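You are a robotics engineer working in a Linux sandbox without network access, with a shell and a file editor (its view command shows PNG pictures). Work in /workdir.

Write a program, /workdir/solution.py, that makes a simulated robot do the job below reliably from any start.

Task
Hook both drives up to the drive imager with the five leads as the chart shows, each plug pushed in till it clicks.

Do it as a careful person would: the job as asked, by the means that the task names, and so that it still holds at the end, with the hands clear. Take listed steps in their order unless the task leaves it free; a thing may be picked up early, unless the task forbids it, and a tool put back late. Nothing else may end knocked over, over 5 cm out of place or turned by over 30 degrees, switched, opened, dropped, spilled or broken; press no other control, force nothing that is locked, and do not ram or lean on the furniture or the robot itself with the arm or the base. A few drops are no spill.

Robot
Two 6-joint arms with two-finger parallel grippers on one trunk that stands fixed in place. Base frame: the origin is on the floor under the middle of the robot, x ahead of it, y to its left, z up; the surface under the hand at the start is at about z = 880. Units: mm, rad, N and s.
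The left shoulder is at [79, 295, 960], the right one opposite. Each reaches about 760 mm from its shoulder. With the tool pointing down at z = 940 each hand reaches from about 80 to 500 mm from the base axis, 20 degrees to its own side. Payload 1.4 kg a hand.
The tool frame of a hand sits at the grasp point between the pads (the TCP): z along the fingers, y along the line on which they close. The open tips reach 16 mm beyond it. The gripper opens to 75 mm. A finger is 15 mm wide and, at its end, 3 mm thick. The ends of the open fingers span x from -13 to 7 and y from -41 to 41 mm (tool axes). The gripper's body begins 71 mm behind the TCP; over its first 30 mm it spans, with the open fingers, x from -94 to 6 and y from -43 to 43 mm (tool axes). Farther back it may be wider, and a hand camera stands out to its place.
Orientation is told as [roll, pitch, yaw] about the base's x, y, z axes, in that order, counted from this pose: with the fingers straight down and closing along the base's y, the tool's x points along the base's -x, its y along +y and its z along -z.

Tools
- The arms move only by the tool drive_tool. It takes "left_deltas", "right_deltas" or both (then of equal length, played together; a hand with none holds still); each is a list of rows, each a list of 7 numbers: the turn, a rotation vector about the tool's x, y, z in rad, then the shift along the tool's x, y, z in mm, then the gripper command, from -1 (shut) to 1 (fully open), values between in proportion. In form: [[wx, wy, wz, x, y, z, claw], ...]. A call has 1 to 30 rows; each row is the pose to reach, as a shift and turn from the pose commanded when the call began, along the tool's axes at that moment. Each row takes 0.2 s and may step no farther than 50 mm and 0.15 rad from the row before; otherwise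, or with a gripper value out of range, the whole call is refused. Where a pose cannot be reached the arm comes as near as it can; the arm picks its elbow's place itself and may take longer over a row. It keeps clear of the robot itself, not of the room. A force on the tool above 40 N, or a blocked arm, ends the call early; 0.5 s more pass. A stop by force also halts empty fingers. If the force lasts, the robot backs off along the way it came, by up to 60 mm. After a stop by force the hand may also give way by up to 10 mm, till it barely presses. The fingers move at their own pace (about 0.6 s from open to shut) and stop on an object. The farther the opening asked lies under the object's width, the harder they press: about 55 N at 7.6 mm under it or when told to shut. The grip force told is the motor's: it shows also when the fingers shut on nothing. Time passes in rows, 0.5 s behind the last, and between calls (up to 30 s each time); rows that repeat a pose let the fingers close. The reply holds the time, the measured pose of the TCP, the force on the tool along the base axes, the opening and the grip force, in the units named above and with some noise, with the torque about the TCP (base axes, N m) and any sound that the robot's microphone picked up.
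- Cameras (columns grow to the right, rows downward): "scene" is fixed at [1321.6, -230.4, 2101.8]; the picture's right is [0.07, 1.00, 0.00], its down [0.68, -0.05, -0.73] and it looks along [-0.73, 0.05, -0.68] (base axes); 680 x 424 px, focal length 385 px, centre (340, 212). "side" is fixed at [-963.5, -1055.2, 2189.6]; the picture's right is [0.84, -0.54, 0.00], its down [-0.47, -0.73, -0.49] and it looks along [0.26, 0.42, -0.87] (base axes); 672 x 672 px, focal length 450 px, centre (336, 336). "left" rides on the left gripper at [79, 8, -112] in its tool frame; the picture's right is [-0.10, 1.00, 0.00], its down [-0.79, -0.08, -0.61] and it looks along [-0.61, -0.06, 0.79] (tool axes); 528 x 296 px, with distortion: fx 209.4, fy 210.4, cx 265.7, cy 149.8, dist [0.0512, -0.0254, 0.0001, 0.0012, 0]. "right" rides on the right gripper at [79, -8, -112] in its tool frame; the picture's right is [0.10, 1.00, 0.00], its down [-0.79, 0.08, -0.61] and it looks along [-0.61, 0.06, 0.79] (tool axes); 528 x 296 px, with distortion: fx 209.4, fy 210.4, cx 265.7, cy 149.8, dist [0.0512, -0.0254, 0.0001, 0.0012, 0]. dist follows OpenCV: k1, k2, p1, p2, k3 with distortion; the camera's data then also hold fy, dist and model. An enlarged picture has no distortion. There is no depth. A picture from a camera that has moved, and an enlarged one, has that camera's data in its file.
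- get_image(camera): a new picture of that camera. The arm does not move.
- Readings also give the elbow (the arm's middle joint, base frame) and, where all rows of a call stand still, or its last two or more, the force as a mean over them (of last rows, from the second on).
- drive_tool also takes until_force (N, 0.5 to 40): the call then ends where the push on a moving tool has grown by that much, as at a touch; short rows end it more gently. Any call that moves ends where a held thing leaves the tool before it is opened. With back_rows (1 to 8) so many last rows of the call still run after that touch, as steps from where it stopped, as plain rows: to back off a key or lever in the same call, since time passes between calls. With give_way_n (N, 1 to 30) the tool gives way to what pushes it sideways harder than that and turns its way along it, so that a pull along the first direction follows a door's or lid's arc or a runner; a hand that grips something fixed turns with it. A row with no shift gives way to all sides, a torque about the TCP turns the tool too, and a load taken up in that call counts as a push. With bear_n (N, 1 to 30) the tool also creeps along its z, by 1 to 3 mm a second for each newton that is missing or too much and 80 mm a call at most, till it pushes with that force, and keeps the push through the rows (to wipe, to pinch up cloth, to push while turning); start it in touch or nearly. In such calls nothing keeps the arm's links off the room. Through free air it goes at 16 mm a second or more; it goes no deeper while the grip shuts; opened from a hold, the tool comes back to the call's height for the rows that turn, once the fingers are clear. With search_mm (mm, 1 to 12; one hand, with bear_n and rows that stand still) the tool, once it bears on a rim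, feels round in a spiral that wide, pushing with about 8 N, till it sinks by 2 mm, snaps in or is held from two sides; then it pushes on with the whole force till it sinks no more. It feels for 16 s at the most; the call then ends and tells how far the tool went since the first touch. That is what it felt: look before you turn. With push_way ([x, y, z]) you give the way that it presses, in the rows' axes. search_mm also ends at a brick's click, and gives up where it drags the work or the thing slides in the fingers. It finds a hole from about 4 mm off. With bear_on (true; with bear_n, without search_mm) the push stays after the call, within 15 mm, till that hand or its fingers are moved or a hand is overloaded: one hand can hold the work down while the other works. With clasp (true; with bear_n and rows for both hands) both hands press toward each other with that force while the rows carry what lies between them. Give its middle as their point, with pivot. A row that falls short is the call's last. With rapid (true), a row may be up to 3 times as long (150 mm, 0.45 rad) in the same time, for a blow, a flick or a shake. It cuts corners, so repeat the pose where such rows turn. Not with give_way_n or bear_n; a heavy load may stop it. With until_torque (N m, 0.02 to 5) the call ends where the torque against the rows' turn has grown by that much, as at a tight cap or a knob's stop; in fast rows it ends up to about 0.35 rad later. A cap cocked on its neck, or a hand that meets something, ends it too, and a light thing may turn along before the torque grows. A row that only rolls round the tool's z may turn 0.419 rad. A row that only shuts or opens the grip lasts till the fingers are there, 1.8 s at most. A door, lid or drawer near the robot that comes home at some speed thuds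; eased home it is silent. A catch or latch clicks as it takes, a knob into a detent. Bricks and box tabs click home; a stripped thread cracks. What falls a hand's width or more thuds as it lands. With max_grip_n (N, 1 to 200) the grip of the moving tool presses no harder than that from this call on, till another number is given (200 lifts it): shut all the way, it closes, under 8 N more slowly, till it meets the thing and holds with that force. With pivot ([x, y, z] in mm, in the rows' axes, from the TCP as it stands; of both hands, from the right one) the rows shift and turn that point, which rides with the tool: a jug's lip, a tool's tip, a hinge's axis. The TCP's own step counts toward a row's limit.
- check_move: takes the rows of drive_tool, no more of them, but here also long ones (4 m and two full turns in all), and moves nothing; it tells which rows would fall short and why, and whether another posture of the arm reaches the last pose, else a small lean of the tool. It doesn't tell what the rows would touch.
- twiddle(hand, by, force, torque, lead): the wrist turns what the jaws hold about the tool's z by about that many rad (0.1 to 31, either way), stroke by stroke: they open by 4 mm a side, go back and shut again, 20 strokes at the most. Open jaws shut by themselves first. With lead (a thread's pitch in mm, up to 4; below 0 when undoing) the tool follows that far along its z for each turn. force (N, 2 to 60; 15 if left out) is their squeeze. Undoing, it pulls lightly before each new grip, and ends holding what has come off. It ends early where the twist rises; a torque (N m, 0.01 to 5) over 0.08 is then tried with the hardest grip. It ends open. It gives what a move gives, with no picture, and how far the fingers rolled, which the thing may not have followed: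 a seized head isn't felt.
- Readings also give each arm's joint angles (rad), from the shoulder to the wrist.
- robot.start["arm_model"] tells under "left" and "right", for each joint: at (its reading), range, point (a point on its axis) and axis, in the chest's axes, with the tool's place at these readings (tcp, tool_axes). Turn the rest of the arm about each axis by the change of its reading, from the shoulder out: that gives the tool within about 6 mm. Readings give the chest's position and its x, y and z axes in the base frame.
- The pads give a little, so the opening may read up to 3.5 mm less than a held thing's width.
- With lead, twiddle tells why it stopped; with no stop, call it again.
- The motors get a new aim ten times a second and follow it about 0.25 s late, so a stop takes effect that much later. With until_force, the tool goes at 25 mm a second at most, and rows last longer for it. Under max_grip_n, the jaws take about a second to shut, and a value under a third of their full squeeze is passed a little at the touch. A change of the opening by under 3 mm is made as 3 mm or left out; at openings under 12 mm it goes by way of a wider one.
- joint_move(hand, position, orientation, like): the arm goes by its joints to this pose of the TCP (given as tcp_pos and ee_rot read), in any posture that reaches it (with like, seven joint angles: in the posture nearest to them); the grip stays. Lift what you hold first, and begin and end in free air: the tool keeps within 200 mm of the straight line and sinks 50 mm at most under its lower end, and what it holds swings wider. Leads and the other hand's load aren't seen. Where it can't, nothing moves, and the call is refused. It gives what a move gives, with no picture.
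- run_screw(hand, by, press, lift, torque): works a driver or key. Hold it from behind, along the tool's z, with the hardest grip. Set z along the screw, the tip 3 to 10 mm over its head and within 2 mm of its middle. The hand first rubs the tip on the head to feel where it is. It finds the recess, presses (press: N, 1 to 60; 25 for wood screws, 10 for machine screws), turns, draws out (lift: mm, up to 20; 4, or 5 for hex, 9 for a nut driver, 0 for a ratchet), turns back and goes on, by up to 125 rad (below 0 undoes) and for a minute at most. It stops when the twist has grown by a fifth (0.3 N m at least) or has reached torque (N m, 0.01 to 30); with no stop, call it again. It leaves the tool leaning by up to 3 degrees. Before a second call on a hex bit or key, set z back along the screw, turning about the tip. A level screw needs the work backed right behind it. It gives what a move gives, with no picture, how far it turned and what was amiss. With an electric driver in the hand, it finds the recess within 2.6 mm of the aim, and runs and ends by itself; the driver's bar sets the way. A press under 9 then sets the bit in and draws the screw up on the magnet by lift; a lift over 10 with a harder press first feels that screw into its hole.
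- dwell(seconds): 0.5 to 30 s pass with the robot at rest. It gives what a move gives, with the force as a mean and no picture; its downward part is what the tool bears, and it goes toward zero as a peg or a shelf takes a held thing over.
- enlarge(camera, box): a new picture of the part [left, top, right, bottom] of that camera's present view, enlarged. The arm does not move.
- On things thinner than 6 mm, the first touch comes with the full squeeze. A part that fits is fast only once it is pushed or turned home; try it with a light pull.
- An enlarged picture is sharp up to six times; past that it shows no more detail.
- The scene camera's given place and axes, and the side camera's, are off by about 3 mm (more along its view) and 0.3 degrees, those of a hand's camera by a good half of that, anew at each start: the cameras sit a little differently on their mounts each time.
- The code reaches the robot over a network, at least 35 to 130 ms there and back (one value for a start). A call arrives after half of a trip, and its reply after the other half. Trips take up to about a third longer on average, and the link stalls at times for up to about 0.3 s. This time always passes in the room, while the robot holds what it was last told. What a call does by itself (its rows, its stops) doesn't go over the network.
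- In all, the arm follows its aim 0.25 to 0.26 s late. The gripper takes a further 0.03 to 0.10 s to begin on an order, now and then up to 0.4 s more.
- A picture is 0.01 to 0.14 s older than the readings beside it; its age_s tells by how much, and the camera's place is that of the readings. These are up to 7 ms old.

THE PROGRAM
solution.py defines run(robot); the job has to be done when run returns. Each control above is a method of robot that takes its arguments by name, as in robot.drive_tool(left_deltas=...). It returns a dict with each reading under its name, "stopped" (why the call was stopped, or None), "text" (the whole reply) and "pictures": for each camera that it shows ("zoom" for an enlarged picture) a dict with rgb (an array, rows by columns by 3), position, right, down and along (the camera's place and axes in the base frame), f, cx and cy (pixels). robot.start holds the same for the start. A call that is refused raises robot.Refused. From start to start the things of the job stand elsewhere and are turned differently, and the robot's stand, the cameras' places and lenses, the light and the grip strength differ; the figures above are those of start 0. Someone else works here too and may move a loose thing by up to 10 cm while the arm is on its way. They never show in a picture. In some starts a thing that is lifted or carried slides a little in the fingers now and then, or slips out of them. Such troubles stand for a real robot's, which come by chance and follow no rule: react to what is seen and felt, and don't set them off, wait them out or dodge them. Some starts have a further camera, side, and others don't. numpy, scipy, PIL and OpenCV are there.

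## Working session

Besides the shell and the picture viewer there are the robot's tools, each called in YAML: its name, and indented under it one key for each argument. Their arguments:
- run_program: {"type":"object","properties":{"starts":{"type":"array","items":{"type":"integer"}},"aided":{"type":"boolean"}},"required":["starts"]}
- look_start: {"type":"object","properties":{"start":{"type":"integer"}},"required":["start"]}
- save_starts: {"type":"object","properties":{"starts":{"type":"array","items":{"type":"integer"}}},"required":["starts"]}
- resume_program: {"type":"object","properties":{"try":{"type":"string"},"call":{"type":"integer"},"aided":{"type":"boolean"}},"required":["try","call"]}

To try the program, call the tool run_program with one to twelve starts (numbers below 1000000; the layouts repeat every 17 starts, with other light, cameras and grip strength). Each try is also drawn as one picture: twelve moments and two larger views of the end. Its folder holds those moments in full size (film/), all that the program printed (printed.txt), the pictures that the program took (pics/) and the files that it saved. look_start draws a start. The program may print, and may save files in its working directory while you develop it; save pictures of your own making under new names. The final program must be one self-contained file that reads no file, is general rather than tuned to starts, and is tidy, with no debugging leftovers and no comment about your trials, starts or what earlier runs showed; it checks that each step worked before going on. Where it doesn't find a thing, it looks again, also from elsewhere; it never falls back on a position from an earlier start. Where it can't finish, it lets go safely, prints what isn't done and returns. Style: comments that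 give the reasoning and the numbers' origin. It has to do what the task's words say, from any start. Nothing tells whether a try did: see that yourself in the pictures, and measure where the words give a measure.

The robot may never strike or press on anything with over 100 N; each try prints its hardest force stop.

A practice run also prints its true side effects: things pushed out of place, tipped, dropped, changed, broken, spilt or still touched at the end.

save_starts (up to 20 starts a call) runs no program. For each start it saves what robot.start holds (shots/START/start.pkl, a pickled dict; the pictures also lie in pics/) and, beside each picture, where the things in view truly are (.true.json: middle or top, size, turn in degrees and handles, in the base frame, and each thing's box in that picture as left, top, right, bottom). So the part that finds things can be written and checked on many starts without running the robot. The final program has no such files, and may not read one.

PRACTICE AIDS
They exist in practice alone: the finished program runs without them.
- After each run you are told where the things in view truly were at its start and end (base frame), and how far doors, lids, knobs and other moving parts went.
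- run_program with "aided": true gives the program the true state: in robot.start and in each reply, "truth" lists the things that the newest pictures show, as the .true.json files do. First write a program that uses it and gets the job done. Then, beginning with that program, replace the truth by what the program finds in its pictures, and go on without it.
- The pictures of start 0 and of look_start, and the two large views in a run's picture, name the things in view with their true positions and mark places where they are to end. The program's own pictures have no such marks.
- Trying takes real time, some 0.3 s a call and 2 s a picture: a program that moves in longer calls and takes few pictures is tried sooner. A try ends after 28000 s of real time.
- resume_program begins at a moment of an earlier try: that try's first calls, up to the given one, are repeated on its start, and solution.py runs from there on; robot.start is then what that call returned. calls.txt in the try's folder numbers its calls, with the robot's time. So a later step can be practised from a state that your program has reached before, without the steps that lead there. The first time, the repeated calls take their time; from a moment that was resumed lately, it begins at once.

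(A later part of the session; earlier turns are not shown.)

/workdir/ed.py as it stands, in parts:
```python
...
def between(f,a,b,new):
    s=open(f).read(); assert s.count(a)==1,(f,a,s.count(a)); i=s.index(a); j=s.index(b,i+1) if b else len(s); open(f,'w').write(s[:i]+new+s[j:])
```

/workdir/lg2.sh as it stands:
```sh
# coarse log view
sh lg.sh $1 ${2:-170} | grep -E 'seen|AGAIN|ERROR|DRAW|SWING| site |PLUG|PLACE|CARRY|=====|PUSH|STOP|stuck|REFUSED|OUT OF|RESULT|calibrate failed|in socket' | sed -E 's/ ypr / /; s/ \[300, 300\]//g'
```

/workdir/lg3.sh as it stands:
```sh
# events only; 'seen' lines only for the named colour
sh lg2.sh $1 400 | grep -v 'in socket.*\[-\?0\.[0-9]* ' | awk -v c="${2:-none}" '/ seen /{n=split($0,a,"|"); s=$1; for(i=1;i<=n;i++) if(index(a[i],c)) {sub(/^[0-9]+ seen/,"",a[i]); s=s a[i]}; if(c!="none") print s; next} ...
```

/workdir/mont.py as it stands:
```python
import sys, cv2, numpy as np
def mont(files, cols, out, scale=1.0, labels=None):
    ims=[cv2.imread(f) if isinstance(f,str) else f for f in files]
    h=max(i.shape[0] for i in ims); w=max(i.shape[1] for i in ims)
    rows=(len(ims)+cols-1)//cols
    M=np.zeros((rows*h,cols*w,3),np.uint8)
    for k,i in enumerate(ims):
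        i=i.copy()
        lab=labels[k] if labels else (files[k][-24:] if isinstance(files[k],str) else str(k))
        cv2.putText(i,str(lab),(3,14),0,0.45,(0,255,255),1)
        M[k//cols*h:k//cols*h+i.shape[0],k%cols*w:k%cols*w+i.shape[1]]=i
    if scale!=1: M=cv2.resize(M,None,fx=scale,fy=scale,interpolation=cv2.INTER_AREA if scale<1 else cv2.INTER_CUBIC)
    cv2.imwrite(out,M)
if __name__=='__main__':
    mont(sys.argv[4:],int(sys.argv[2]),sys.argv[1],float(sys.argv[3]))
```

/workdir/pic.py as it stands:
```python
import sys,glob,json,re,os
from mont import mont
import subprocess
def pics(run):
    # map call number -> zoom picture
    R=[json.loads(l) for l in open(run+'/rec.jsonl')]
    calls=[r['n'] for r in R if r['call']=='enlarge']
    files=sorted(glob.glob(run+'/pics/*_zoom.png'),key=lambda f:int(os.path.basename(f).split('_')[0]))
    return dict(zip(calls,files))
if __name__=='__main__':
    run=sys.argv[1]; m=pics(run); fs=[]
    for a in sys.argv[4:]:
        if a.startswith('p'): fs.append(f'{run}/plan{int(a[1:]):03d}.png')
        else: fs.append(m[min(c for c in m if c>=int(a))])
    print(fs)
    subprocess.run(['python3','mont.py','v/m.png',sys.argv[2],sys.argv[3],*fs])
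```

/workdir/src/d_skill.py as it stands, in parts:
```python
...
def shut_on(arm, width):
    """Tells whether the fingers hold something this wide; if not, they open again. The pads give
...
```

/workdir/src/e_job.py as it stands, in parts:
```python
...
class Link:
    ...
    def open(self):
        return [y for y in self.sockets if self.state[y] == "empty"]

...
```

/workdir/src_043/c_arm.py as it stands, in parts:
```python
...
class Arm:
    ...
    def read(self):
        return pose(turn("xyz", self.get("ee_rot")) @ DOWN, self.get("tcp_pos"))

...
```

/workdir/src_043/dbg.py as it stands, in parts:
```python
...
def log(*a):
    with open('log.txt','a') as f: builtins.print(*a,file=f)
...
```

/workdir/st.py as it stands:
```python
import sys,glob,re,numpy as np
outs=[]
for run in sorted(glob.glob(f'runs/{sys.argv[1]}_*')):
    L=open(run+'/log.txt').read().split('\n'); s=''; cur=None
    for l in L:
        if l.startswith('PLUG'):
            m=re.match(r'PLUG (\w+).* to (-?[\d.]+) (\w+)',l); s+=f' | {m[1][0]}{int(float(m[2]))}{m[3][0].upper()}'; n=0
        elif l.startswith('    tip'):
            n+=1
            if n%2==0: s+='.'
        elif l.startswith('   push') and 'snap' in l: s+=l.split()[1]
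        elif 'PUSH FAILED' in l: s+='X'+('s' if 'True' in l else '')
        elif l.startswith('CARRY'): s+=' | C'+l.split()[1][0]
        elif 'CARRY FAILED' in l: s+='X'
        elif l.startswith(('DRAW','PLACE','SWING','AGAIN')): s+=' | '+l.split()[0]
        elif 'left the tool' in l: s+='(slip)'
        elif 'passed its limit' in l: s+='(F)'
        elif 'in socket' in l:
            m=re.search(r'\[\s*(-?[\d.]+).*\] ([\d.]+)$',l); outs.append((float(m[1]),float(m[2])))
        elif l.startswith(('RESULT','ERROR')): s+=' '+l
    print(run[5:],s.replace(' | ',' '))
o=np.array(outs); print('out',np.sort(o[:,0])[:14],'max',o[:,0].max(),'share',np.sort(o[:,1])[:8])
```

```bash
cd /workdir && cat > wst.py <<'E'
import glob,re
W={'yellow':24,'red':15,'blue':15,'green':12}
n=0
for run in sorted(glob.glob('runs/0[2-4]*_start*')):
    if run.startswith(('runs/048','runs/049')): continue
    try: L=open(run+'/log.txt').read().split('\n')
    except: continue
    col=None; hov=None
    for l in L:
        if l.startswith('PLUG'): col=l.split()[1]; last=l
        elif l.startswith(('CARRY','DRAW','SWING','PLACE','AGAIN')): col=None
        elif col and l.startswith('   hover'):
            n+=1
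            sh=float(l.split()[-1])
            if sh<0.55: print(run[5:],'hover fail',round(sh,2),last[:70])
        elif col and ' shut ' in l:
            w=float(re.search(r' w (\S+)',l)[1])
            if not -2.6<w-W[col]<0.6: print(run[5:],w,last[:80])
print(n)
E
grep -n "^WIDTH\|^THICK\|^HALF_BODY\|BOOT_LENGTH =" src/*.py; python3 wst.py
```

```text
src/b2_plug.py:6:WIDTH = {"power": 24.0, "data": 15.0, "serial": 12.0}
src/b2_plug.py:8:HALF_BODY, THICKNESS, TIP_LENGTH, BOOT_LENGTH, CHAMFER = 14.0, 11.0, 7.0, 8.0, 1.5
022_start8 hover fail 0.33 PLUG red [-104.4  138.     5.2] ypr [-36.6   0.5   1.5] to 43 tilt 0.5
022_start8 hover fail 0.34 PLUG red [-103.6  137.5    5.1] ypr [-35.6   1.1   2.8] to 43 tilt 0.5
022_start8 hover fail 0.34 PLUG red [-104.7  138.2    5.2] ypr [-36.1   1.9  -0.1] to 43 tilt 0.5
022_start8 hover fail 0.35 PLUG red [-104.4  138.3    5.2] ypr [-35.4   1.2   3.7] to 43 tilt 0.5
022_start8 hover fail 0.36 PLUG red [-104.6  138.7    5.2] ypr [-36.    1.    1.2] to 43 tilt 0.5
022_start8 hover fail 0.33 PLUG red [-105.   138.4    5.3] ypr [-36.5   1.7   0.3] to 43 tilt 0.5
022_start8 hover fail 0.34 PLUG red [-104.6  138.1    5.3] ypr [-35.9   1.7   2.4] to 43 tilt 0.5
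022_start8 24.6 PLUG yellow [-86.1 -80.2   6. ] ypr [26.8  1.8 -0.8] to -45 tilt 0.5
023_start1 22.8 PLUG blue [ -68.7 -277.1    5.5] ypr [-53.5  -0.    0.1] to -229.0 right tilt 0.
023_start4 11.2 PLUG blue [ -64.6 -257.     5.3] ypr [-45.5   4.5   1.1] to -229.0 right tilt 0.
024_start0 hover fail 0.27 PLUG yellow [-100.4  255.7    7.3] ypr [61.7 23.6  2.1] to 249.0 left 
024_start0 hover fail 0.29 PLUG yellow [-100.4  258.2    8.5] ypr [64.3 17.   2.6] to 249.0 left 
024_start0 hover fail 0.3 PLUG yellow [-135.4  224.     5.3] ypr [68.5  1.1  2.8] to 249.0 left 
024_start0 hover fail 0.14 PLUG yellow [-137.7  222.7    6.8] ypr [66.2 26.2  1.4] to 249.0 left 
024_start12 23.3 PLUG blue [ -70.8 -255.7    5.3] ypr [-51.3   0.6  -0.7] to -229.0 right tilt 0.
024_start8 23.3 PLUG blue [ -74.2 -247.4    5.2] ypr [-47.4  -0.    3.9] to -229.0 right tilt 0.
028_start19 23.4 PLUG blue [ -84.8 -290.2    5.4] ypr [-63.7  -0.7   0.6] to -229.0 right tilt 0.
028_start19 23.0 PLUG blue [ -84.8 -290.2    5.4] ypr [-63.7  -0.7   0.6] to -229.0 right tilt 0.
028_start30 hover fail 0.28 PLUG yellow [-70.4 -56.4   5. ] ypr [ 4.1 -2.1 -2.3] to -45 right tilt
028_start30 hover fail 0.34 PLUG yellow [-70.3 -56.1   5. ] ypr [ 4.7 -2.  -2.6] to -45 right tilt
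030_start34 16.0 PLUG blue [ -87.4 -241.9    5.7] ypr [-53.2  -0.4  -1.9] to -229.0 right tilt 0.
844
```

```bash
cd /workdir && python3 - <<'E'
from ed import *
between('src/d_skill.py','''            holds = short < 5.5 and shut_on(arm, width)
''','''                # The pads centre it''','''            if short < 5.5 and shut_on(arm, width):
''')
E
sed -n '/^def take_plug/,/^def pressing/p' src/d_skill.py | tail -n 22; sh b.sh; python3 final.py /tmp/fin.py; python3 -c "
print([(s,s%17) for s in range(200,224)])"
```

```text
    # It may have been moved since the last look.
    arm.calibrate([arm.look()], plan.seated)
    found, share = plug_at(arm.look(plug[:3, 3], 100), colour, plug[:3, 3], heading(plug) + np.linspace(-0.3, 0.3, 5))
    log("   hover", found is not None and pstr(found), share)  #dbg
    if share > 0.55 and across(found, KIND[colour]) == width and abs(wrap(heading(found) - heading(plug))) < 0.4:
        tool = plug_grip(found, *grip)
        if keeps_clear(plan.heights(), tool, width + 8):
            arm.opening = width + 10
            short = arm.touch_down(tool, beyond=1)
            state(arm, "   down")  #dbg
            held = inv(arm.tool()) @ found
            if short < 5.5 and shut_on(arm, width):
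                # The pads centre it and turn it square to themselves.
                square = np.sign(held[1, :3]) * (np.abs(held[1, :3]) == np.abs(held[1, :3]).max())
                held[:3, :3] = held[:3, :3] @ Rotation.align_vectors([held[1, :3]], [square])[0].as_matrix()
                held[1, 3] = 0
                return held
    arm.travel(shift(z=100) @ tool)
    return None


def pressing(arm, plug, held, force):
undefined set()
unused []
unused attrs []
1883 lines; 0 over 120
[(200, 13), (201, 14), (202, 15), (203, 16), (204, 0), (205, 1), (206, 2), (207, 3), (208, 4), (209, 5), (210, 6), (211, 7), (212, 8), (213, 9), (214, 10), (215, 11), (216, 12), (217, 13), (218, 14), (219, 15), (220, 16), (221, 0), (222, 1), (223, 2)]
```

run_program:
  starts: [204,205,206,207,208,209,210,211,212,213,214,224]

```text
start 204: the program ran to its end; ended at 777 s after 581 calls; force stops 2, the hardest at 42 N; side effects: none; picture: runs/052_start204/film.png
truly, at the start (base frame, mm): red data lead middle [343.0, -98.0, 743.0]; red data plug middle [401.0, -21.0, 745.0], turned -54.0 degrees; red data plug middle [434.0, -66.0, 745.0], turned -54.0 degrees; yellow power lead middle [353.0, 335.0, 743.0]; yellow power plug middle [445.0, 365.0, 745.0], turned -89.0 degrees; yellow power plug middle [446.0, 309.0, 745.0], turned -89.0 degrees; green serial lead middle [287.0, 84.0, 743.0]; green serial plug middle [383.0, 95.0, 745.0], turned -100.0 degrees; green serial plug middle [373.0, 40.0, 745.0], turned -100.0 degrees; yellow power lead middle [618.0, -260.0, 743.0]; yellow power plug middle [686.0, -191.0, 745.0], turned -61.0 degrees; yellow power plug middle [713.0, -240.0, 745.0], turned -61.0 degrees; blue data lead middle [309.0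, 179.0, 743.0]; blue data plug middle [401.0, 209.0, 745.0], turned -89.0 degrees; blue data plug middle [402.0, 153.0, 745.0], turned -89.0 degrees
truly, at the end (base frame, mm): red data lead middle [383.0, 192.0, 759.0]; red data plug middle [466.0, 275.0, 776.0], turned -89.0 degrees; red data plug middle [466.0, 108.0, 776.0], turned -90.0 degrees; yellow power lead middle [380.0, 235.0, 760.0]; yellow power plug middle [466.0, 314.0, 776.0], turned -90.0 degrees; yellow power plug middle [466.0, 155.0, 775.0], turned -91.0 degrees; green serial lead middle [384.0, 155.0, 756.0]; green serial plug middle [466.0, 242.0, 776.0], turned -90.0 degrees; green serial plug middle [465.0, 68.0, 775.0], turned -90.0 degrees; yellow power lead middle [379.0, -50.0, 758.0]; yellow power plug middle [466.0, 20.0, 775.0], turned -90.0 degrees; yellow power plug middle [466.0, -120.0, 776.0], turned -90.0 degrees; blue data lead middle [378.0, -94.0, 760.0]; blue data plug middle [466.0, -27.0, 776.0], turned -90.0 degrees; blue data plug middle [466.0, -164.0, 776.0], turned -90.0 degrees
All ten plugs are home.

start 205: the program ran to its end; ended at 1914 s after 1899 calls; force stops 1, the hardest at 40 N; side effects: none; picture: runs/052_start205/film.png
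truly, at the start (base frame, mm): red data lead middle [283.0, -25.0, 743.0]; red data plug middle [379.0, -31.0, 745.0], turned -110.0 degrees; red data plug middle [359.0, -84.0, 745.0], turned -110.0 degrees; yellow power lead middle [358.0, 404.0, 743.0]; yellow power plug middle [449.0, 370.0, 745.0], turned -127.0 degrees; yellow power plug middle [415.0, 325.0, 745.0], turned -127.0 degrees; green serial lead middle [287.0, 68.0, 743.0]; green serial plug middle [379.0, 98.0, 745.0], turned -88.0 degrees; green serial plug middle [380.0, 42.0, 745.0], turned -88.0 degrees; yellow power lead middle [463.0, -304.0, 743.0]; yellow power plug middle [556.0, -278.0, 745.0], turned -91.0 degrees; yellow power plug middle [555.0, -334.0, 745.0], turned -91.0 degrees; blue data lead middle [286.0, 173.0, 743.0]; blue data plug middle [379.0, 197.0, 745.0], turned -92.0 degrees; blue data plug middle [377.0, 141.0, 745.0], turned -92.0 degrees
truly, at the end (base frame, mm): red data lead middle [383.0, 192.0, 758.0]; red data plug middle [466.0, 275.0, 776.0], turned -90.0 degrees; red data plug middle [466.0, 108.0, 776.0], turned -91.0 degrees; yellow power lead middle [382.0, 234.0, 758.0]; yellow power plug middle [465.0, 314.0, 776.0], turned -90.0 degrees; yellow power plug middle [466.0, 155.0, 776.0], turned -90.0 degrees; green serial lead middle [384.0, 154.0, 758.0]; green serial plug middle [466.0, 242.0, 776.0], turned -90.0 degrees; green serial plug middle [466.0, 68.0, 776.0], turned -90.0 degrees; yellow power lead middle [380.0, -52.0, 759.0]; yellow power plug middle [466.0, 20.0, 776.0], turned -89.0 degrees; yellow power plug middle [466.0, -120.0, 776.0], turned -90.0 degrees; blue data lead middle [338.0, -93.0, 759.0]; blue data plug middle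 [293.0, -77.0, 748.0], turned 117.0 degrees; blue data plug middle [465.0, -163.0, 775.0], turned 87.0 degrees; laser printer plug middle [630.0, -483.0, 1000.0], turned 0.0 degrees
Not done: the blue lead is not in the imager target data socket.

start 206: the program ran to its end; ended at 730 s after 538 calls; force stops 1, the hardest at 40 N; side effects: none; picture: runs/052_start206/film.png
truly, at the start (base frame, mm): red data lead middle [400.0, -205.0, 743.0]; red data plug middle [495.0, -220.0, 745.0], turned -116.0 degrees; red data plug middle [471.0, -271.0, 745.0], turned -116.0 degrees; yellow power lead middle [520.0, 244.0, 743.0]; yellow power plug middle [601.0, 297.0, 745.0], turned -74.0 degrees; yellow power plug middle [616.0, 243.0, 745.0], turned -74.0 degrees; green serial lead middle [378.0, -95.0, 743.0]; green serial plug middle [460.0, -44.0, 745.0], turned -75.0 degrees; green serial plug middle [474.0, -99.0, 745.0], turned -75.0 degrees; yellow power lead middle [559.0, -458.0, 743.0]; yellow power plug middle [654.0, -437.0, 745.0], turned -94.0 degrees; yellow power plug middle [650.0, -493.0, 745.0], turned -94.0 degrees; blue data lead middle [358.0, 52.0, 743.0]; blue data plug middle [445.0, 94.0, 745.0], turned -81.0 degrees; blue data plug middle [454.0, 39.0, 745.0], turned -81.0 degrees; plug-in power module middle [370.0, 473.0, 763.0], turned -90.0 degrees
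truly, at the end (base frame, mm): red data lead middle [432.0, 41.0, 760.0]; red data plug middle [516.0, 125.0, 776.0], turned -89.0 degrees; red data plug middle [516.0, -42.0, 776.0], turned -91.0 degrees; yellow power lead middle [431.0, 85.0, 760.0]; yellow power plug middle [516.0, 164.0, 776.0], turned -90.0 degrees; yellow power plug middle [516.0, 5.0, 776.0], turned -91.0 degrees; green serial lead middle [434.0, 5.0, 758.0]; green serial plug middle [516.0, 92.0, 775.0], turned -90.0 degrees; green serial plug middle [516.0, -82.0, 776.0], turned -91.0 degrees; yellow power lead middle [429.0, -201.0, 758.0]; yellow power plug middle [516.0, -130.0, 776.0], turned -90.0 degrees; yellow power plug middle [516.0, -270.0, 775.0], turned -90.0 degrees; blue data lead middle [428.0, -246.0, 760.0]; blue data plug middle [516.0, -177.0, 776.0], turned -89.0 degrees; blue data plug middle [516.0, -314.0, 776.0], turned -90.0 degrees; plug-in power module middle [370.0, 473.0, 763.0], turned -90.0 degrees
All ten plugs are home.

start 207: the program ran to its end; ended at 840 s after 636 calls; force stops 0; side effects: none; picture: runs/052_start207/film.png
truly, at the start (base frame, mm): red data lead middle [364.0, -42.0, 743.0]; red data plug middle [460.0, -49.0, 745.0], turned -111.0 degrees; red data plug middle [439.0, -102.0, 745.0], turned -111.0 degrees; yellow power lead middle [639.0, 427.0, 743.0]; yellow power plug middle [735.0, 420.0, 745.0], turned -110.0 degrees; yellow power plug middle [716.0, 368.0, 745.0], turned -110.0 degrees; green serial lead middle [358.0, 73.0, 744.0]; green serial plug middle [455.0, 75.0, 746.0], turned -106.0 degrees; green serial plug middle [438.0, 21.0, 745.0], turned -105.0 degrees; yellow power lead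 middle [676.0, -359.0, 742.0]; yellow power plug middle [736.0, -283.0, 745.0], turned -55.0 degrees; yellow power plug middle [768.0, -329.0, 745.0], turned -55.0 degrees; blue data lead middle [388.0, 104.0, 743.0]; blue data plug middle [447.0, 178.0, 745.0], turned -60.0 degrees; blue data plug middle [484.0, 132.0, 745.0], turned -57.0 degrees; plug-in power module middle [370.0, 623.0, 763.0], turned -90.0 degrees
truly, at the end (base frame, mm): red data lead middle [432.0, 191.0, 758.0]; red data plug middle [516.0, 275.0, 776.0], turned -90.0 degrees; red data plug middle [516.0, 108.0, 776.0], turned -91.0 degrees; yellow power lead middle [431.0, 234.0, 759.0]; yellow power plug middle [516.0, 314.0, 775.0], turned -90.0 degrees; yellow power plug middle [516.0, 155.0, 776.0], turned -90.0 degrees; green serial lead middle [435.0, 154.0, 757.0]; green serial plug middle [516.0, 242.0, 776.0], turned -90.0 degrees; green serial plug middle [516.0, 68.0, 776.0], turned -91.0 degrees; yellow power lead middle [428.0, -51.0, 764.0]; yellow power plug middle [516.0, 20.0, 776.0], turned -90.0 degrees; yellow power plug middle [516.0, -120.0, 776.0], turned -90.0 degrees; blue data lead middle [427.0, -95.0, 763.0]; blue data plug middle [516.0, -27.0, 776.0], turned -90.0 degrees; blue data plug middle [516.0, -164.0, 776.0], turned -90.0 degrees
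All ten plugs are home.

start 208: the program ran to its end; ended at 638 s after 468 calls; force stops 2, the hardest at 40 N; side effects: none; picture: runs/052_start208/film.png
truly, at the start (base frame, mm): red data lead middle [333.0, -168.0, 743.0]; red data plug middle [406.0, -105.0, 745.0], turned -66.0 degrees; red data plug middle [428.0, -156.0, 745.0], turned -66.0 degrees; yellow power lead middle [431.0, 407.0, 743.0]; yellow power plug middle [527.0, 398.0, 745.0], turned -112.0 degrees; yellow power plug middle [506.0, 346.0, 745.0], turned -112.0 degrees; green serial lead middle [297.0, -6.0, 743.0]; green serial plug middle [368.0, 59.0, 745.0], turned -64.0 degrees; green serial plug middle [393.0, 9.0, 745.0], turned -64.0 degrees; yellow power lead middle [353.0, -267.0, 743.0]; yellow power plug middle [434.0, -215.0, 745.0], turned -74.0 degrees; yellow power plug middle [449.0, -268.0, 745.0], turned -74.0 degrees; blue data lead middle [281.0, 162.0, 743.0]; blue data plug middle [378.0, 169.0, 745.0], turned -103.0 degrees; blue data plug middle [366.0, 115.0, 745.0], turned -103.0 degrees
truly, at the end (base frame, mm): red data lead middle [382.0, 141.0, 760.0]; red data plug middle [466.0, 225.0, 776.0], turned -90.0 degrees; red data plug middle [466.0, 58.0, 776.0], turned -91.0 degrees; yellow power lead middle [380.0, 184.0, 761.0]; yellow power plug middle [466.0, 264.0, 776.0], turned -90.0 degrees; yellow power plug middle [466.0, 105.0, 776.0], turned -91.0 degrees; green serial lead middle [384.0, 104.0, 758.0]; green serial plug middle [466.0, 192.0, 776.0], turned -89.0 degrees; green serial plug middle [466.0, 18.0, 776.0], turned -90.0 degrees; yellow power lead middle [378.0, -101.0, 761.0]; yellow power plug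 middle [466.0, -30.0, 776.0], turned -90.0 degrees; yellow power plug middle [466.0, -170.0, 776.0], turned -90.0 degrees; blue data lead middle [377.0, -145.0, 762.0]; blue data plug middle [466.0, -77.0, 776.0], turned -90.0 degrees; blue data plug middle [466.0, -214.0, 776.0], turned -91.0 degrees; plug-in power module middle [320.0, 573.0, 763.0], turned -90.0 degrees
All ten plugs are home.

start 209: the program ran to its end; ended at 681 s after 506 calls; force stops 0; side effects: none; picture: runs/052_start209/film.png
truly, at the start (base frame, mm): red data lead middle [304.0, -79.0, 743.0]; red data plug middle [400.0, -95.0, 745.0], turned -115.0 degrees; red data plug middle [375.0, -141.0, 745.0], turned -115.0 degrees; yellow power lead middle [401.0, 318.0, 743.0]; yellow power plug middle [475.0, 380.0, 745.0], turned -67.0 degrees; yellow power plug middle [497.0, 329.0, 745.0], turned -67.0 degrees; green serial lead middle [312.0, -8.0, 768.0]; green serial plug middle [392.0, 18.0, 746.0], turned -42.0 degrees; green serial plug middle [404.0, -30.0, 749.0], turned -15.0 degrees; yellow power lead middle [630.0, -330.0, 743.0]; yellow power plug middle [674.0, -238.0, 745.0], turned -70.0 degrees; yellow power plug middle [693.0, -291.0, 745.0], turned -70.0 degrees; blue data lead middle [336.0, 96.0, 743.0]; blue data plug middle [432.0, 105.0, 745.0], turned -101.0 degrees; blue data plug middle [421.0, 50.0, 745.0], turned -101.0 degrees
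truly, at the end (base frame, mm): red data lead middle [382.0, 91.0, 760.0]; red data plug middle [466.0, 175.0, 776.0], turned -90.0 degrees; red data plug middle [466.0, 8.0, 776.0], turned -91.0 degrees; yellow power lead middle [380.0, 134.0, 760.0]; yellow power plug middle [466.0, 214.0, 775.0], turned -90.0 degrees; yellow power plug middle [466.0, 55.0, 776.0], turned -91.0 degrees; green serial lead middle [383.0, 56.0, 759.0]; green serial plug middle [466.0, 142.0, 776.0], turned -90.0 degrees; green serial plug middle [466.0, -32.0, 776.0], turned -90.0 degrees; yellow power lead middle [388.0, -173.0, 759.0]; yellow power plug middle [466.0, -80.0, 776.0], turned -90.0 degrees; yellow power plug middle [466.0, -220.0, 776.0], turned -91.0 degrees; blue data lead middle [378.0, -195.0, 760.0]; blue data plug middle [466.0, -127.0, 775.0], turned -89.0 degrees; blue data plug middle [466.0, -264.0, 776.0], turned -91.0 degrees; plug-in power module middle [320.0, 523.0, 763.0], turned -90.0 degrees
All ten plugs are home.

start 210: the program ran to its end; ended at 680 s after 486 calls; force stops 0; side effects: none; picture: runs/052_start210/film.png
truly, at the start (base frame, mm): red data lead middle [331.0, -267.0, 743.0]; red data plug middle [403.0, -203.0, 745.0], turned -65.0 degrees; red data plug middle [427.0, -254.0, 745.0], turned -65.0 degrees; yellow power lead middle [420.0, 253.0, 743.0]; yellow power plug middle [483.0, 327.0, 745.0], turned -57.0 degrees; yellow power plug middle [513.0, 280.0, 745.0], turned -57.0 degrees; green serial lead middle [332.0, -66.0, 743.0]; green serial plug middle [428.0, -74.0, 745.0], turned -112.0 degrees; green serial plug middle [407.0, -126.0, 745.0], turned -112.0 degrees; yellow power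 lead middle [424.0, -422.0, 743.0]; yellow power plug middle [521.0, -416.0, 745.0], turned -103.0 degrees; yellow power plug middle [508.0, -470.0, 745.0], turned -103.0 degrees; blue data lead middle [337.0, 50.0, 743.0]; blue data plug middle [433.0, 40.0, 745.0], turned -113.0 degrees; blue data plug middle [412.0, -12.0, 745.0], turned -113.0 degrees; plug-in power module middle [320.0, 473.0, 763.0], turned -90.0 degrees
truly, at the end (base frame, mm): red data lead middle [383.0, 41.0, 759.0]; red data plug middle [466.0, 125.0, 776.0], turned -90.0 degrees; red data plug middle [466.0, -42.0, 776.0], turned -90.0 degrees; yellow power lead middle [381.0, 85.0, 759.0]; yellow power plug middle [466.0, 164.0, 776.0], turned -90.0 degrees; yellow power plug middle [466.0, 5.0, 776.0], turned -91.0 degrees; green serial lead middle [384.0, 5.0, 758.0]; green serial plug middle [466.0, 92.0, 776.0], turned -90.0 degrees; green serial plug middle [466.0, -82.0, 776.0], turned -90.0 degrees; yellow power lead middle [379.0, -200.0, 758.0]; yellow power plug middle [466.0, -130.0, 776.0], turned -90.0 degrees; yellow power plug middle [466.0, -270.0, 776.0], turned -90.0 degrees; blue data lead middle [378.0, -245.0, 759.0]; blue data plug middle [466.0, -177.0, 776.0], turned -89.0 degrees; blue data plug middle [466.0, -314.0, 776.0], turned -90.0 degrees; plug-in power module middle [320.0, 473.0, 763.0], turned -90.0 degrees
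All ten plugs are home.

start 211: the program ran to its end; ended at 639 s after 463 calls; force stops 0; side effects: none; picture: runs/052_start211/film.png
truly, at the start (base frame, mm): red data lead middle [341.0, -49.0, 743.0]; red data plug middle [436.0, -64.0, 745.0], turned -116.0 degrees; red data plug middle [411.0, -115.0, 745.0], turned -116.0 degrees; yellow power lead middle [478.0, 474.0, 743.0]; yellow power plug middle [570.0, 445.0, 745.0], turned -124.0 degrees; yellow power plug middle [539.0, 399.0, 745.0], turned -124.0 degrees; green serial lead middle [316.0, 59.0, 743.0]; green serial plug middle [411.0, 41.0, 745.0], turned -118.0 degrees; green serial plug middle [385.0, -9.0, 745.0], turned -118.0 degrees; yellow power lead middle [598.0, -301.0, 743.0]; yellow power plug middle [694.0, -275.0, 745.0], turned -99.0 degrees; yellow power plug middle [685.0, -330.0, 745.0], turned -99.0 degrees; blue data lead middle [341.0, 158.0, 743.0]; blue data plug middle [437.0, 146.0, 745.0], turned -114.0 degrees; blue data plug middle [414.0, 94.0, 745.0], turned -114.0 degrees; plug-in power module middle [320.0, 573.0, 763.0], turned -90.0 degrees
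truly, at the end (base frame, mm): red data lead middle [383.0, 141.0, 758.0]; red data plug middle [466.0, 225.0, 776.0], turned -90.0 degrees; red data plug middle [466.0, 58.0, 776.0], turned -91.0 degrees; yellow power lead middle [380.0, 184.0, 762.0]; yellow power plug middle [466.0, 264.0, 776.0], turned -90.0 degrees; yellow power plug middle [466.0, 105.0, 775.0], turned -90.0 degrees; green serial lead middle [384.0, 105.0, 758.0]; green serial plug middle [466.0, 192.0, 776.0], turned -90.0 degrees; green serial plug middle [466.0, 18.0, 776.0], turned -91.0 degrees; yellow power lead middle [379.0, -94.0, 760.0]; yellow power plug middle [466.0, -170.0, 776.0], turned 90.0 degrees; yellow power plug middle [466.0, -30.0, 775.0], turned 91.0 degrees; blue data lead middle [378.0, -144.0, 760.0]; blue data plug middle [466.0, -77.0, 776.0], turned -90.0 degrees; blue data plug middle [466.0, -214.0, 775.0], turned -90.0 degrees; plug-in power module middle [320.0, 573.0, 763.0], turned -90.0 degrees
All ten plugs are home.

start 212: the program ran to its end; ended at 666 s after 492 calls; force stops 0; side effects: none; picture: runs/052_start212/film.png
truly, at the start (base frame, mm): red data lead middle [285.0, -96.0, 743.0]; red data plug middle [380.0, -84.0, 745.0], turned -100.0 degrees; red data plug middle [371.0, -139.0, 745.0], turned -100.0 degrees; yellow power lead middle [393.0, 377.0, 743.0]; yellow power plug middle [465.0, 442.0, 745.0], turned -65.0 degrees; yellow power plug middle [489.0, 391.0, 745.0], turned -65.0 degrees; green serial lead middle [309.0, 32.0, 743.0]; green serial plug middle [403.0, 49.0, 745.0], turned -96.0 degrees; green serial plug middle [397.0, -6.0, 745.0], turned -96.0 degrees; yellow power lead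 middle [495.0, -385.0, 743.0]; yellow power plug middle [565.0, -318.0, 745.0], turned -63.0 degrees; yellow power plug middle [590.0, -367.0, 745.0], turned -63.0 degrees; blue data lead middle [297.0, 144.0, 743.0]; blue data plug middle [392.0, 158.0, 745.0], turned -99.0 degrees; blue data plug middle [384.0, 103.0, 745.0], turned -99.0 degrees
truly, at the end (base frame, mm): red data lead middle [382.0, 141.0, 761.0]; red data plug middle [466.0, 225.0, 776.0], turned -89.0 degrees; red data plug middle [466.0, 58.0, 776.0], turned -91.0 degrees; yellow power lead middle [380.0, 184.0, 762.0]; yellow power plug middle [465.0, 264.0, 776.0], turned -90.0 degrees; yellow power plug middle [466.0, 105.0, 776.0], turned -90.0 degrees; green serial lead middle [383.0, 105.0, 760.0]; green serial plug middle [466.0, 192.0, 776.0], turned -90.0 degrees; green serial plug middle [466.0, 18.0, 776.0], turned -90.0 degrees; yellow power lead middle [379.0, -100.0, 759.0]; yellow power plug middle [466.0, -30.0, 776.0], turned -89.0 degrees; yellow power plug middle [466.0, -170.0, 776.0], turned -90.0 degrees; blue data lead middle [378.0, -145.0, 760.0]; blue data plug middle [466.0, -77.0, 776.0], turned -89.0 degrees; blue data plug middle [466.0, -214.0, 776.0], turned -90.0 degrees; plug-in power module middle [320.0, 573.0, 763.0], turned -90.0 degrees
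All ten plugs are home.

start 213: the program ran to its end; ended at 956 s after 619 calls; force stops 0; side effects: none; picture: runs/052_start213/film.png
truly, at the start (base frame, mm): red data lead middle [260.0, -65.0, 743.0]; red data plug middle [355.0, -46.0, 745.0], turned -96.0 degrees; red data plug middle [350.0, -101.0, 745.0], turned -95.0 degrees; yellow power lead middle [386.0, 374.0, 743.0]; yellow power plug middle [470.0, 421.0, 745.0], turned -78.0 degrees; yellow power plug middle [482.0, 367.0, 745.0], turned -78.0 degrees; green serial lead middle [341.0, 2.0, 743.0]; green serial plug middle [430.0, 31.0, 745.0], turned -84.0 degrees; green serial plug middle [436.0, -24.0, 745.0], turned -84.0 degrees; yellow power lead middle [409.0, -343.0, 743.0]; yellow power plug middle [501.0, -313.0, 745.0], turned -89.0 degrees; yellow power plug middle [502.0, -369.0, 745.0], turned -89.0 degrees; blue data lead middle [322.0, 135.0, 743.0]; blue data plug middle [418.0, 139.0, 745.0], turned -104.0 degrees; blue data plug middle [405.0, 85.0, 745.0], turned -104.0 degrees
truly, at the end (base frame, mm): red data lead middle [382.0, 144.0, 763.0]; red data plug middle [466.0, 58.0, 776.0], turned 90.0 degrees; red data plug middle [466.0, 225.0, 776.0], turned 90.0 degrees; yellow power lead middle [382.0, 184.0, 760.0]; yellow power plug middle [466.0, 264.0, 776.0], turned -90.0 degrees; yellow power plug middle [466.0, 105.0, 776.0], turned -91.0 degrees; green serial lead middle [383.0, 107.0, 760.0]; green serial plug middle [466.0, 192.0, 776.0], turned -90.0 degrees; green serial plug middle [466.0, 18.0, 776.0], turned -89.0 degrees; yellow power lead middle [379.0, -100.0, 758.0]; yellow power plug middle [466.0, -30.0, 776.0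], turned -90.0 degrees; yellow power plug middle [466.0, -170.0, 776.0], turned -91.0 degrees; blue data lead middle [379.0, -144.0, 759.0]; blue data plug middle [466.0, -77.0, 776.0], turned -90.0 degrees; blue data plug middle [466.0, -214.0, 776.0], turned -90.0 degrees; plug-in power module middle [320.0, 573.0, 763.0], turned -90.0 degrees
All ten plugs are home.

start 214: the program ran to its end; ended at 725 s after 535 calls; force stops 1, the hardest at 40 N; side effects: none; picture: runs/052_start214/film.png
truly, at the start (base frame, mm): red data lead middle [313.0, -162.0, 743.0]; red data plug middle [401.0, -122.0, 745.0], turned -82.0 degrees; red data plug middle [409.0, -177.0, 745.0], turned -82.0 degrees; yellow power lead middle [457.0, 339.0, 743.0]; yellow power plug middle [552.0, 354.0, 745.0], turned -98.0 degrees; yellow power plug middle [545.0, 299.0, 745.0], turned -98.0 degrees; green serial lead middle [344.0, -50.0, 743.0]; green serial plug middle [433.0, -14.0, 745.0], turned -84.0 degrees; green serial plug middle [438.0, -69.0, 745.0], turned -84.0 degrees; yellow power lead middle [650.0, -325.0, 743.0]; yellow power plug middle [747.0, -295.0, 745.0], turned -118.0 degrees; yellow power plug middle [721.0, -345.0, 745.0], turned -118.0 degrees; blue data lead middle [381.0, 152.0, 743.0]; blue data plug middle [478.0, 147.0, 745.0], turned -110.0 degrees; blue data plug middle [459.0, 94.0, 745.0], turned -110.0 degrees
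truly, at the end (base frame, mm): red data lead middle [432.0, 90.0, 759.0]; red data plug middle [515.0, 174.0, 775.0], turned -89.0 degrees; red data plug middle [516.0, 8.0, 776.0], turned -91.0 degrees; yellow power lead middle [431.0, 135.0, 761.0]; yellow power plug middle [516.0, 214.0, 776.0], turned -91.0 degrees; yellow power plug middle [516.0, 55.0, 776.0], turned -90.0 degrees; green serial lead middle [433.0, 53.0, 758.0]; green serial plug middle [515.0, 141.0, 775.0], turned -88.0 degrees; green serial plug middle [516.0, -32.0, 775.0], turned -89.0 degrees; yellow power lead middle [439.0, -127.0, 761.0]; yellow power plug middle [516.0, -220.0, 776.0], turned 90.0 degrees; yellow power plug middle [515.0, -81.0, 776.0], turned 91.0 degrees; blue data lead middle [429.0, -195.0, 759.0]; blue data plug middle [516.0, -128.0, 776.0], turned -89.0 degrees; blue data plug middle [516.0, -264.0, 776.0], turned -90.0 degrees; plug-in power module middle [370.0, 523.0, 763.0], turned -90.0 degrees
All ten plugs are home.

start 224: the program ran to its end; ended at 1138 s after 869 calls; force stops 0; side effects: none; picture: runs/052_start224/film.png
truly, at the start (base frame, mm): red data lead middle [364.0, -42.0, 743.0]; red data plug middle [460.0, -49.0, 745.0], turned -111.0 degrees; red data plug middle [439.0, -101.0, 745.0], turned -111.0 degrees; yellow power lead middle [639.0, 427.0, 743.0]; yellow power plug middle [735.0, 420.0, 745.0], turned -110.0 degrees; yellow power plug middle [716.0, 368.0, 745.0], turned -110.0 degrees; green serial lead middle [358.0, 73.0, 744.0]; green serial plug middle [455.0, 75.0, 746.0], turned -106.0 degrees; green serial plug middle [438.0, 21.0, 745.0], turned -105.0 degrees; yellow power lead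 middle [677.0, -359.0, 742.0]; yellow power plug middle [736.0, -283.0, 745.0], turned -55.0 degrees; yellow power plug middle [768.0, -329.0, 745.0], turned -55.0 degrees; blue data lead middle [388.0, 104.0, 743.0]; blue data plug middle [447.0, 178.0, 745.0], turned -60.0 degrees; blue data plug middle [484.0, 132.0, 745.0], turned -57.0 degrees; plug-in power module middle [370.0, 624.0, 763.0], turned -90.0 degrees
truly, at the end (base frame, mm): red data lead middle [433.0, 195.0, 757.0]; red data plug middle [516.0, 275.0, 776.0], turned -89.0 degrees; red data plug middle [516.0, 108.0, 776.0], turned -91.0 degrees; yellow power lead middle [430.0, 235.0, 762.0]; yellow power plug middle [516.0, 314.0, 776.0], turned -90.0 degrees; yellow power plug middle [516.0, 155.0, 776.0], turned -90.0 degrees; green serial lead middle [493.0, 129.0, 772.0]; green serial plug middle [516.0, 241.0, 776.0], turned -88.0 degrees; green serial plug middle [516.0, 68.0, 776.0], turned -89.0 degrees; yellow power lead middle [437.0, -49.0, 778.0]; yellow power plug middle [516.0, 20.0, 775.0], turned -90.0 degrees; yellow power plug middle [516.0, -120.0, 775.0], turned -90.0 degrees; blue data lead middle [427.0, -94.0, 767.0]; blue data plug middle [516.0, -27.0, 776.0], turned -89.0 degrees; blue data plug middle [516.0, -164.0, 775.0], turned -90.0 degrees
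All ten plugs are home.
```

```bash
cd /workdir && python3 st.py 052 | cut -c1-420; sh lg3.sh runs/052_start205 blue 150 | sed -n "/imager target data/,\$p" | head -70
```

```text
052_start204  Cb g177L.(F)(F)Xs g3L..Xs AGAIN Cy Cr r43L...38 r210L.26 y90L.26 y249L.26 Cy y-185R..32 y-45R..26 b-92R.18 b-229R.18 AGAIN26 AGAIN. AGAIN32 RESULT []
052_start205  Cb g177L.26 g3L..26 Cy Cy Cr r43L..(F)26 r210L.18 y90L.32 y249L.26 Cy y-45R...32 y-185R.32 CbX CbX CbX CbX Cb Cb b-229R.18 PLACE b-92R SWING PLACE PLACE SWING(slip) PLACE PLACE SWING PLACE b-92R b-92R b-92R b-92R b-92R b-92R b-92R b-92R b-92R b-92R b-92R b-92R b-92R b-92R b-92R b-92R b-92R b-92R b-92R b-92R b-92R PLACE PLACE PLACE PLACE PLACE PLACE PLACE PLACE PLACE PLACE RESULT [(<<run_path>.Link objec
052_start206  Cb g3R..32 g177L.26 CyX Cy Cr r43L...18 r210L.26 y90L....32 y249L.(F)32 Cy y-45R..32 y-185R..32 b-92R.18 b-229R.18 RESULT []
052_start207  Cg Cb g3L.26 g177L.26 Cr r43L..26 r210L.26 Cy y90L.32 y249L.32 Cb Cb Cy Cy y-185R.26 y-45R.26 b-92R.18 b-229R.26 RESULT []
052_start208  Cr Cy Cb g3R..(F)32 g177L g177L.26 r43L..26 r210L.18 Cy y90L.26 y249L.26 y-185R.(F)32 y-45R.26 b-92R.26 b-229R.18 RESULT []
052_start209  Cb CgX Cy Cr g177L.26 g3L.18 r43L.26 r210L.26 y90L.26 y249L.32 Cy y-45R..32 y-185R.26 b-92R.18 b-229R.18 AGAIN RESULT []
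052_start210  Cy Cr Cy Cb g177L..32 g3L..26 r43L.18 r210L.18 y90L.26 y249L.26 y-185R....32 y-45R..32 b-92R.32 b-229R.18 RESULT []
052_start211  Cb Cr g177L.32 g3R.32 r43L..26 r210L.26 Cy y90L.32 y249L.26 Cy y-185R..26 y-45R.26 b-92R.18 b-229R.18 RESULT []
052_start212  Cb g177L.32 g3L..26 Cr r43L..26 r210L.26 Cy y90L.18 y249L.26 Cy y-45R...26 y-185R.32 b-92R.18 b-229R.18 RESULT []
052_start213  Cr Cy Cb Cr Cr Cr Cr Cr Cr g177L.32 g3L.32 r43L.18 r210L.18 Cy y90L.26 y249L.32 y-185R.32 y-45R.32 b-92R.26 b-229R...18 RESULT []
052_start214  Cb g177L..26 g3LX g3L..26 CrX Cr r43L.18 r210L.(F)32 Cy y90L.32 y249L.18 Cy y-185R.32 y-45R..26 b-92R.26 b-229R.18 RESULT []
052_start224  Cg Cb g3L..26 g177L.32 Cr r43L.X r43L..38 r210L.18 Cy y90L...Xs AGAIN26 y249L..32 Cb CyX CyX Cy Cy y-185R.26 y-45R.26 b-92R.18 b-229R..26 AGAIN SWING r43L..32 RESULT []
out [-6.9 -6.8 -6.8 -6.8 -6.7 -3.7 -3.6 -3.5 -3.4 -3.  -2.7 -2.3 -2.3 -2. ] max 3.4 share [0.01 0.09 0.09 0.1  0.1  0.1  0.12 0.12]
===== ('imager target data', 'target data')
423 blue (-226,-335,-144) (-76,-233,5) [120, 204]
428 blue (-226,-335,-144) (-76,-233,5) [120, 204]
438 blue (-226,-335,-144) (-78,-232,3 SIDE) [120, 186]
CARRY blue [-152 -284] by right at [-195 -274] longer 150 to -276 cost 0 26
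calibrate failed
 CARRY FAILED
463 blue (-229,-338,-142) (-80,-233,6) [120, 198]
468 blue (-229,-338,-142) (-80,-233,6) [120, 198]
478 blue (-229,-338,-142) (-82,-231,6 SIDE) [120, 186]
CARRY blue [-156 -284] by right at [-196 -275] longer 150 to -276 cost 80 106
calibrate failed
 CARRY FAILED
502 blue (-230,-339,-142) (-85,-232,10) [120, 192]
507 blue (-230,-339,-142) (-85,-232,10) [120, 192]
517 blue (-87,-231,9 SIDE) (-230,-339,-142) [120, 120]
CARRY blue [-159 -285] by right at [-210 -244] longer 198 to -276 cost 184 210
 CARRY FAILED
537 blue (-230,-339,-142) (-84,-232,10) [126, 198]
542 blue (-230,-339,-142) (-84,-232,10) [126, 198]
552 blue (-230,-339,-142) (-87,-231,9 SIDE) [120, 180]
CARRY blue [-159 -285] by right at [-194 -278] longer 150 to -276 cost 170 196
 CARRY FAILED
576 blue (-230,-338,-135) (-89,-253,1 SIDE) [72, 108]
581 blue (-230,-338,-135) (-89,-253,1 SIDE) [72, 108]
591 blue (-230,-338,-135) (-90,-253,1 SIDE) [78, 108]
CARRY blue [-160 -296] by right at [-201 -246] longer 210 to -276 cost 458 485
calibrate failed
627 blue (-154,-367,-38 SIDE) [96]
632 blue (-154,-367,-38 SIDE) [96]
642 blue (-156,-366,-37 SIDE) [90]
CARRY blue [-156 -366] by right at [-234 -303] longer 222 to -288 cost 415 448
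673 blue (-94,-337,-53) (-145,-214,60 SIDE) [138, 102]
678 blue (-94,-337,-53) (-145,-214,60 SIDE) [138, 102]
688 blue (-95,-336,-54) (-146,-213,61 SIDE) [174, 54]
PLUG blue [-95 -336 5] [-54 -0 1] to -229 right tilt 0
711 blue (-135,-205,102 SIDE) [126]
PLACE blue [-135 -205 7] [102 -1. 88] to [-110. -379. 5] ypr [-51 0. 0.] right [0, False] -1
736 blue (-88,-294,37) [300]
PLUG blue [-88 -294 5] [37 -1 0] to -92 right tilt 0
745 blue (-88,-293,37) [300]
SWING blue right [-96 -343] 54 [-215 -265 21.] [-53 0. 180.]
767 blue (-143,-282,59 SIDE) [300]
PLACE blue [-144. -282 7] [59 -0 89] to [-150. -379. 5] ypr [-51 0. 0.] right [0, False] -1
calibrate failed
796 blue (-106,-350,76 SIDE) [300]
PLACE blue [-106 -350 7] [76 -0 88] to [-130. -361. 5] ypr [-28 0. 0.] right [0, False] -1
calibrate failed
828 blue (-127,-360,96 SIDE) [300]
SWING blue right [-79 -399] 66 [-206 -264 21.] [-76 0. 180.]
STOP (right hand): the held thing left the tool
849 blue (-111,-308,19 SIDE) [300]
PLACE blue [-111 -308 7] [19 0 90] to [-150. -343. 5] ypr [-51 0. 0.] right [0, False] -1
880 blue (-131,-325,56 SIDE) [300]
PLACE blue [-131 -325 7] [56 -0 89] to [-170. -361. 5] ypr [-51 0. 0.] right [0, False] -1
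calibrate failed
906 blue (-118,-315,10 SIDE) [300]
SWING blue right [-121 -370] 78 [-198 -262 21.] [-53 0. 180.]
===== ('source serial', 'imager source serial')
===== ('source data', 'imager source data')
===== ('source power', 'imager source power')
===== ('imager target power', 'target power')
===== ('imager target data', 'target data')
965 blue (-149,-246,96 SIDE) [300]
PLACE blue [-149 -246 7] [96 -0 89] to [-170. -79. 5] ypr [51 0. 0.] right [0, False] 1
988 blue (-165,-76,32) [24]
PLUG blue [-165 -76 5] [32 1 -3] to -92 right tilt 0
1002 blue (-166,-78,40) [24]
NO DRAW 0
PLUG blue [-166 -78 10] [40 15 1] to -92 right tilt 0
```

```bash
cd /workdir && sed -n '1,40p' runs/052_start205/log.txt | grep -v "cal fit" | cut -c1-220; grep -n " seen " runs/052_start205/log.txt | sed -E 's/^[0-9]+:([0-9]+) seen (blue [^|]*).*/\1 \2/' | head -24;  python3 pic.py runs/052_start205 2 0.8 p48 p423 423 446 p517 p988 988 992
```

```text
labels left 482.0 60.0 0.025000000000000466 0.39140360481121217
labels right 494.0 72.0 -0.09999999999999964 0.3659483559144858
===== ('source serial', 'imager source serial')
20 seen blue (-101,76,-1) (-99,132,-2) [300, 300] | green (-100,32,1) (-97,-23,2) [300, 300] | red (-98,-96,-20) (-118,-149,-20) [300, 300] | yellow (-63,260,-37) (-28,305,-38) [300, 300] | yellow (78,-399,0) [300]
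CARRY blue [-100.69  104.57] by right at [-250.19  109.06] longer 150.0 lean 0.16 to -264.0 cost 13 89
   cord offset [-2.  0.] 0.9
    short 2.6 [-1.94  0.27] F [-0.3 -0.9  1.5]
    short 2.1 [-1.25  0.06] F [-0.1  0.1  3.2]
    short 1.9 [-2.04  0.26] F [-0.5  0.4  4.8]
30    down right [-254.1  112.5   18.6] [80.7 -9.6 -1.4] cmd-read [ -0.8  -1.2 -12.1] dq [  1  24   1 -16   0  -1] F [-0.5  0.4  4.8] M [-0.04 -0.05 -0.04] w 21.8 0.1  
31    shut right [-250.4  112.1   19. ] [80.6 -9.6 -2.3] cmd-read [ -4.5  -0.8 -12.5] dq [  3  25   1 -13 -15   0] F [ 0.5 -0.6  2.8] M [ 0.   -0.01  0.01] w 2.2 59.7  
35    laid right [-219.8 -270.9   22.2] [90.  -0.3 -0.3] cmd-read [-2.2 -1.  -1.2] dq [ 3  4  4 -1  2  3] F [-0.2  0.1  0.5] M [0.01 0.02 0.02] w 2.2 59.9  
   over the edge 0
49 seen blue (-226,-335,-144) (-75,-233,5) [282, 204] | green (-97,-23,2) (-100,33,1) [300, 300] | red (-118,-149,-20) (-99,-96,-19) [300, 300] | yellow (-63,260,-38) (-28,305,-37) [300, 300] | yellow (77,-399,-1) [300]
PLUG green [-100.4   33.3    5.7] ypr [ 1.3 -0.7  0.9] to 177.0 left tilt 0.5
   hover [-100.1   32.     5.8] ypr [ 1.6 -0.6 -2.2] 0.8673469387755102
    short 2.2 [0.04 0.81] F [0.5 1.2 0.1]
    short 1.2 [0.04 0.81] F [-1.6  0.2  3.9]
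    short 1.0 [0.23 1.11] F [-2.5  1.1  6.4]
55    down left [-107.    32.9   18.7] [  1.8 -29.4  -0.1] cmd-read [-1.2 -0.2 -7. ] dq [  2  22   4 -23  -1   0] F [-2.5  1.1  6.4] M [-0.02  0.01  0.  ] w 21.6 0.1  
56    shut left [-105.3   30.5   19.1] [  2.  -30.   -0.7] cmd-read [-2.9  2.2 -7.5] dq [ 0 21  2 -7  0 -1] F [-0.8  1.1  4.1] M [ 0.05  0.08 -0.02] w 11.0 59.7  
    in hand [ 1.5  2.  14.1] ypr [ 178.6  -28.8 -178.7] 0.74
    tip [-12.3  -0.3   2.8] ypr [1.1 0.2 0.2] miss [-0.86 -3.63] aim [0.  0.7] tcp [440.6 239.8 793.1]
    in hand [ 2.1  2.  13. ] ypr [ 179.1  -29.2 -179.3] 0.85
    tip [0.3 0.6 0.3] ypr [-0.1  0.4 -0.1] miss [0.61 0.15] aim [0.  0.7] tcp [455.7 241.7 790.7]
20 blue (-101,76,-1) (-99,132,-2) [300, 300] 
49 blue (-226,-335,-144) (-75,-233,5) [282, 204] 
46:74 seen green (-92,-1,-62) [300] | red (-99,-98,-20) (-118,-150,-19) [300, 300] | yellow (-62,260,-38) (-28,305,-37) [114, 66]
113 blue (-75,-233,4) (-226,-335,-144) [204, 84] 
140 blue (-75,-233,5) (-225,-335,-144) [204, 84] 
168 blue (-226,-334,-145) (-75,-233,5) [282, 204] 
197 blue (-76,-233,5) (-225,-335,-144) [198, 84] 
150:230 seen red (-90,183,50) [300] | yellow (-76,325,-7) [132]
261 blue (-225,-335,-144) (-76,-233,5) [282, 204] 
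198:287 seen yellow (-99,269,66) [300]
317 blue (-75,-233,5) (-225,-334,-144) [204, 84] 
322 blue (-75,-233,5) (-225,-334,-144) [204, 84] 
352 blue (-76,-233,5) (-226,-335,-144) [198, 84] 
391 blue (-76,-235,4) [216] 
423 blue (-226,-335,-144) (-76,-233,5) [120, 204]
428 blue (-226,-335,-144) (-76,-233,5) [120, 204]
438 blue (-226,-335,-144) (-78,-232,3 SIDE) [120, 186]
463 blue (-229,-338,-142) (-80,-233,6) [120, 198]
468 blue (-229,-338,-142) (-80,-233,6) [120, 198]
478 blue (-229,-338,-142) (-82,-231,6 SIDE) [120, 186]
502 blue (-230,-339,-142) (-85,-232,10) [120, 192]
507 blue (-230,-339,-142) (-85,-232,10) [120, 192]
517 blue (-87,-231,9 SIDE) (-230,-339,-142) [120, 120]
537 blue (-230,-339,-142) (-84,-232,10) [126, 198]
['runs/052_start205/plan048.png', 'runs/052_start205/plan423.png', 'runs/052_start205/pics/467_zoom.png', 'runs/052_start205/pics/499_zoom.png', 'runs/052_start205/plan517.png', 'runs/052_start205/plan988.png', 'runs/052_start205/pics/1047_zoom.png', 'runs/052_start205/pics/1051_zoom.png'][ WARN:0@0.015] global loadsave.cpp:275 findDecoder imread_('runs/052_start205/plan048.png'): can't open/read file: check file path/integrity
Traceback (most recent call last):
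  File "/workdir/mont.py", line 15, in <module>
    mont(sys.argv[4:],int(sys.argv[2]),sys.argv[1],float(sys.argv[3]))
    ~~~~^^^^^^^^^^^^^^^^^^^^^^^^^^^^^^^^^^^^^^^^^^^^^^^^^^^^^^^^^^^^^^
  File "/workdir/mont.py", line 4, in mont
    h=max(i.shape[0] for i in ims); w=max(i.shape[1] for i in ims)
  File "/workdir/mont.py", line 4, in <genexpr>
    h=max(i.shape[0] for i in ims); w=max(i.shape[1] for i in ims)
          ^^^^^^^
AttributeError: 'NoneType' object has no attribute 'shape'
```

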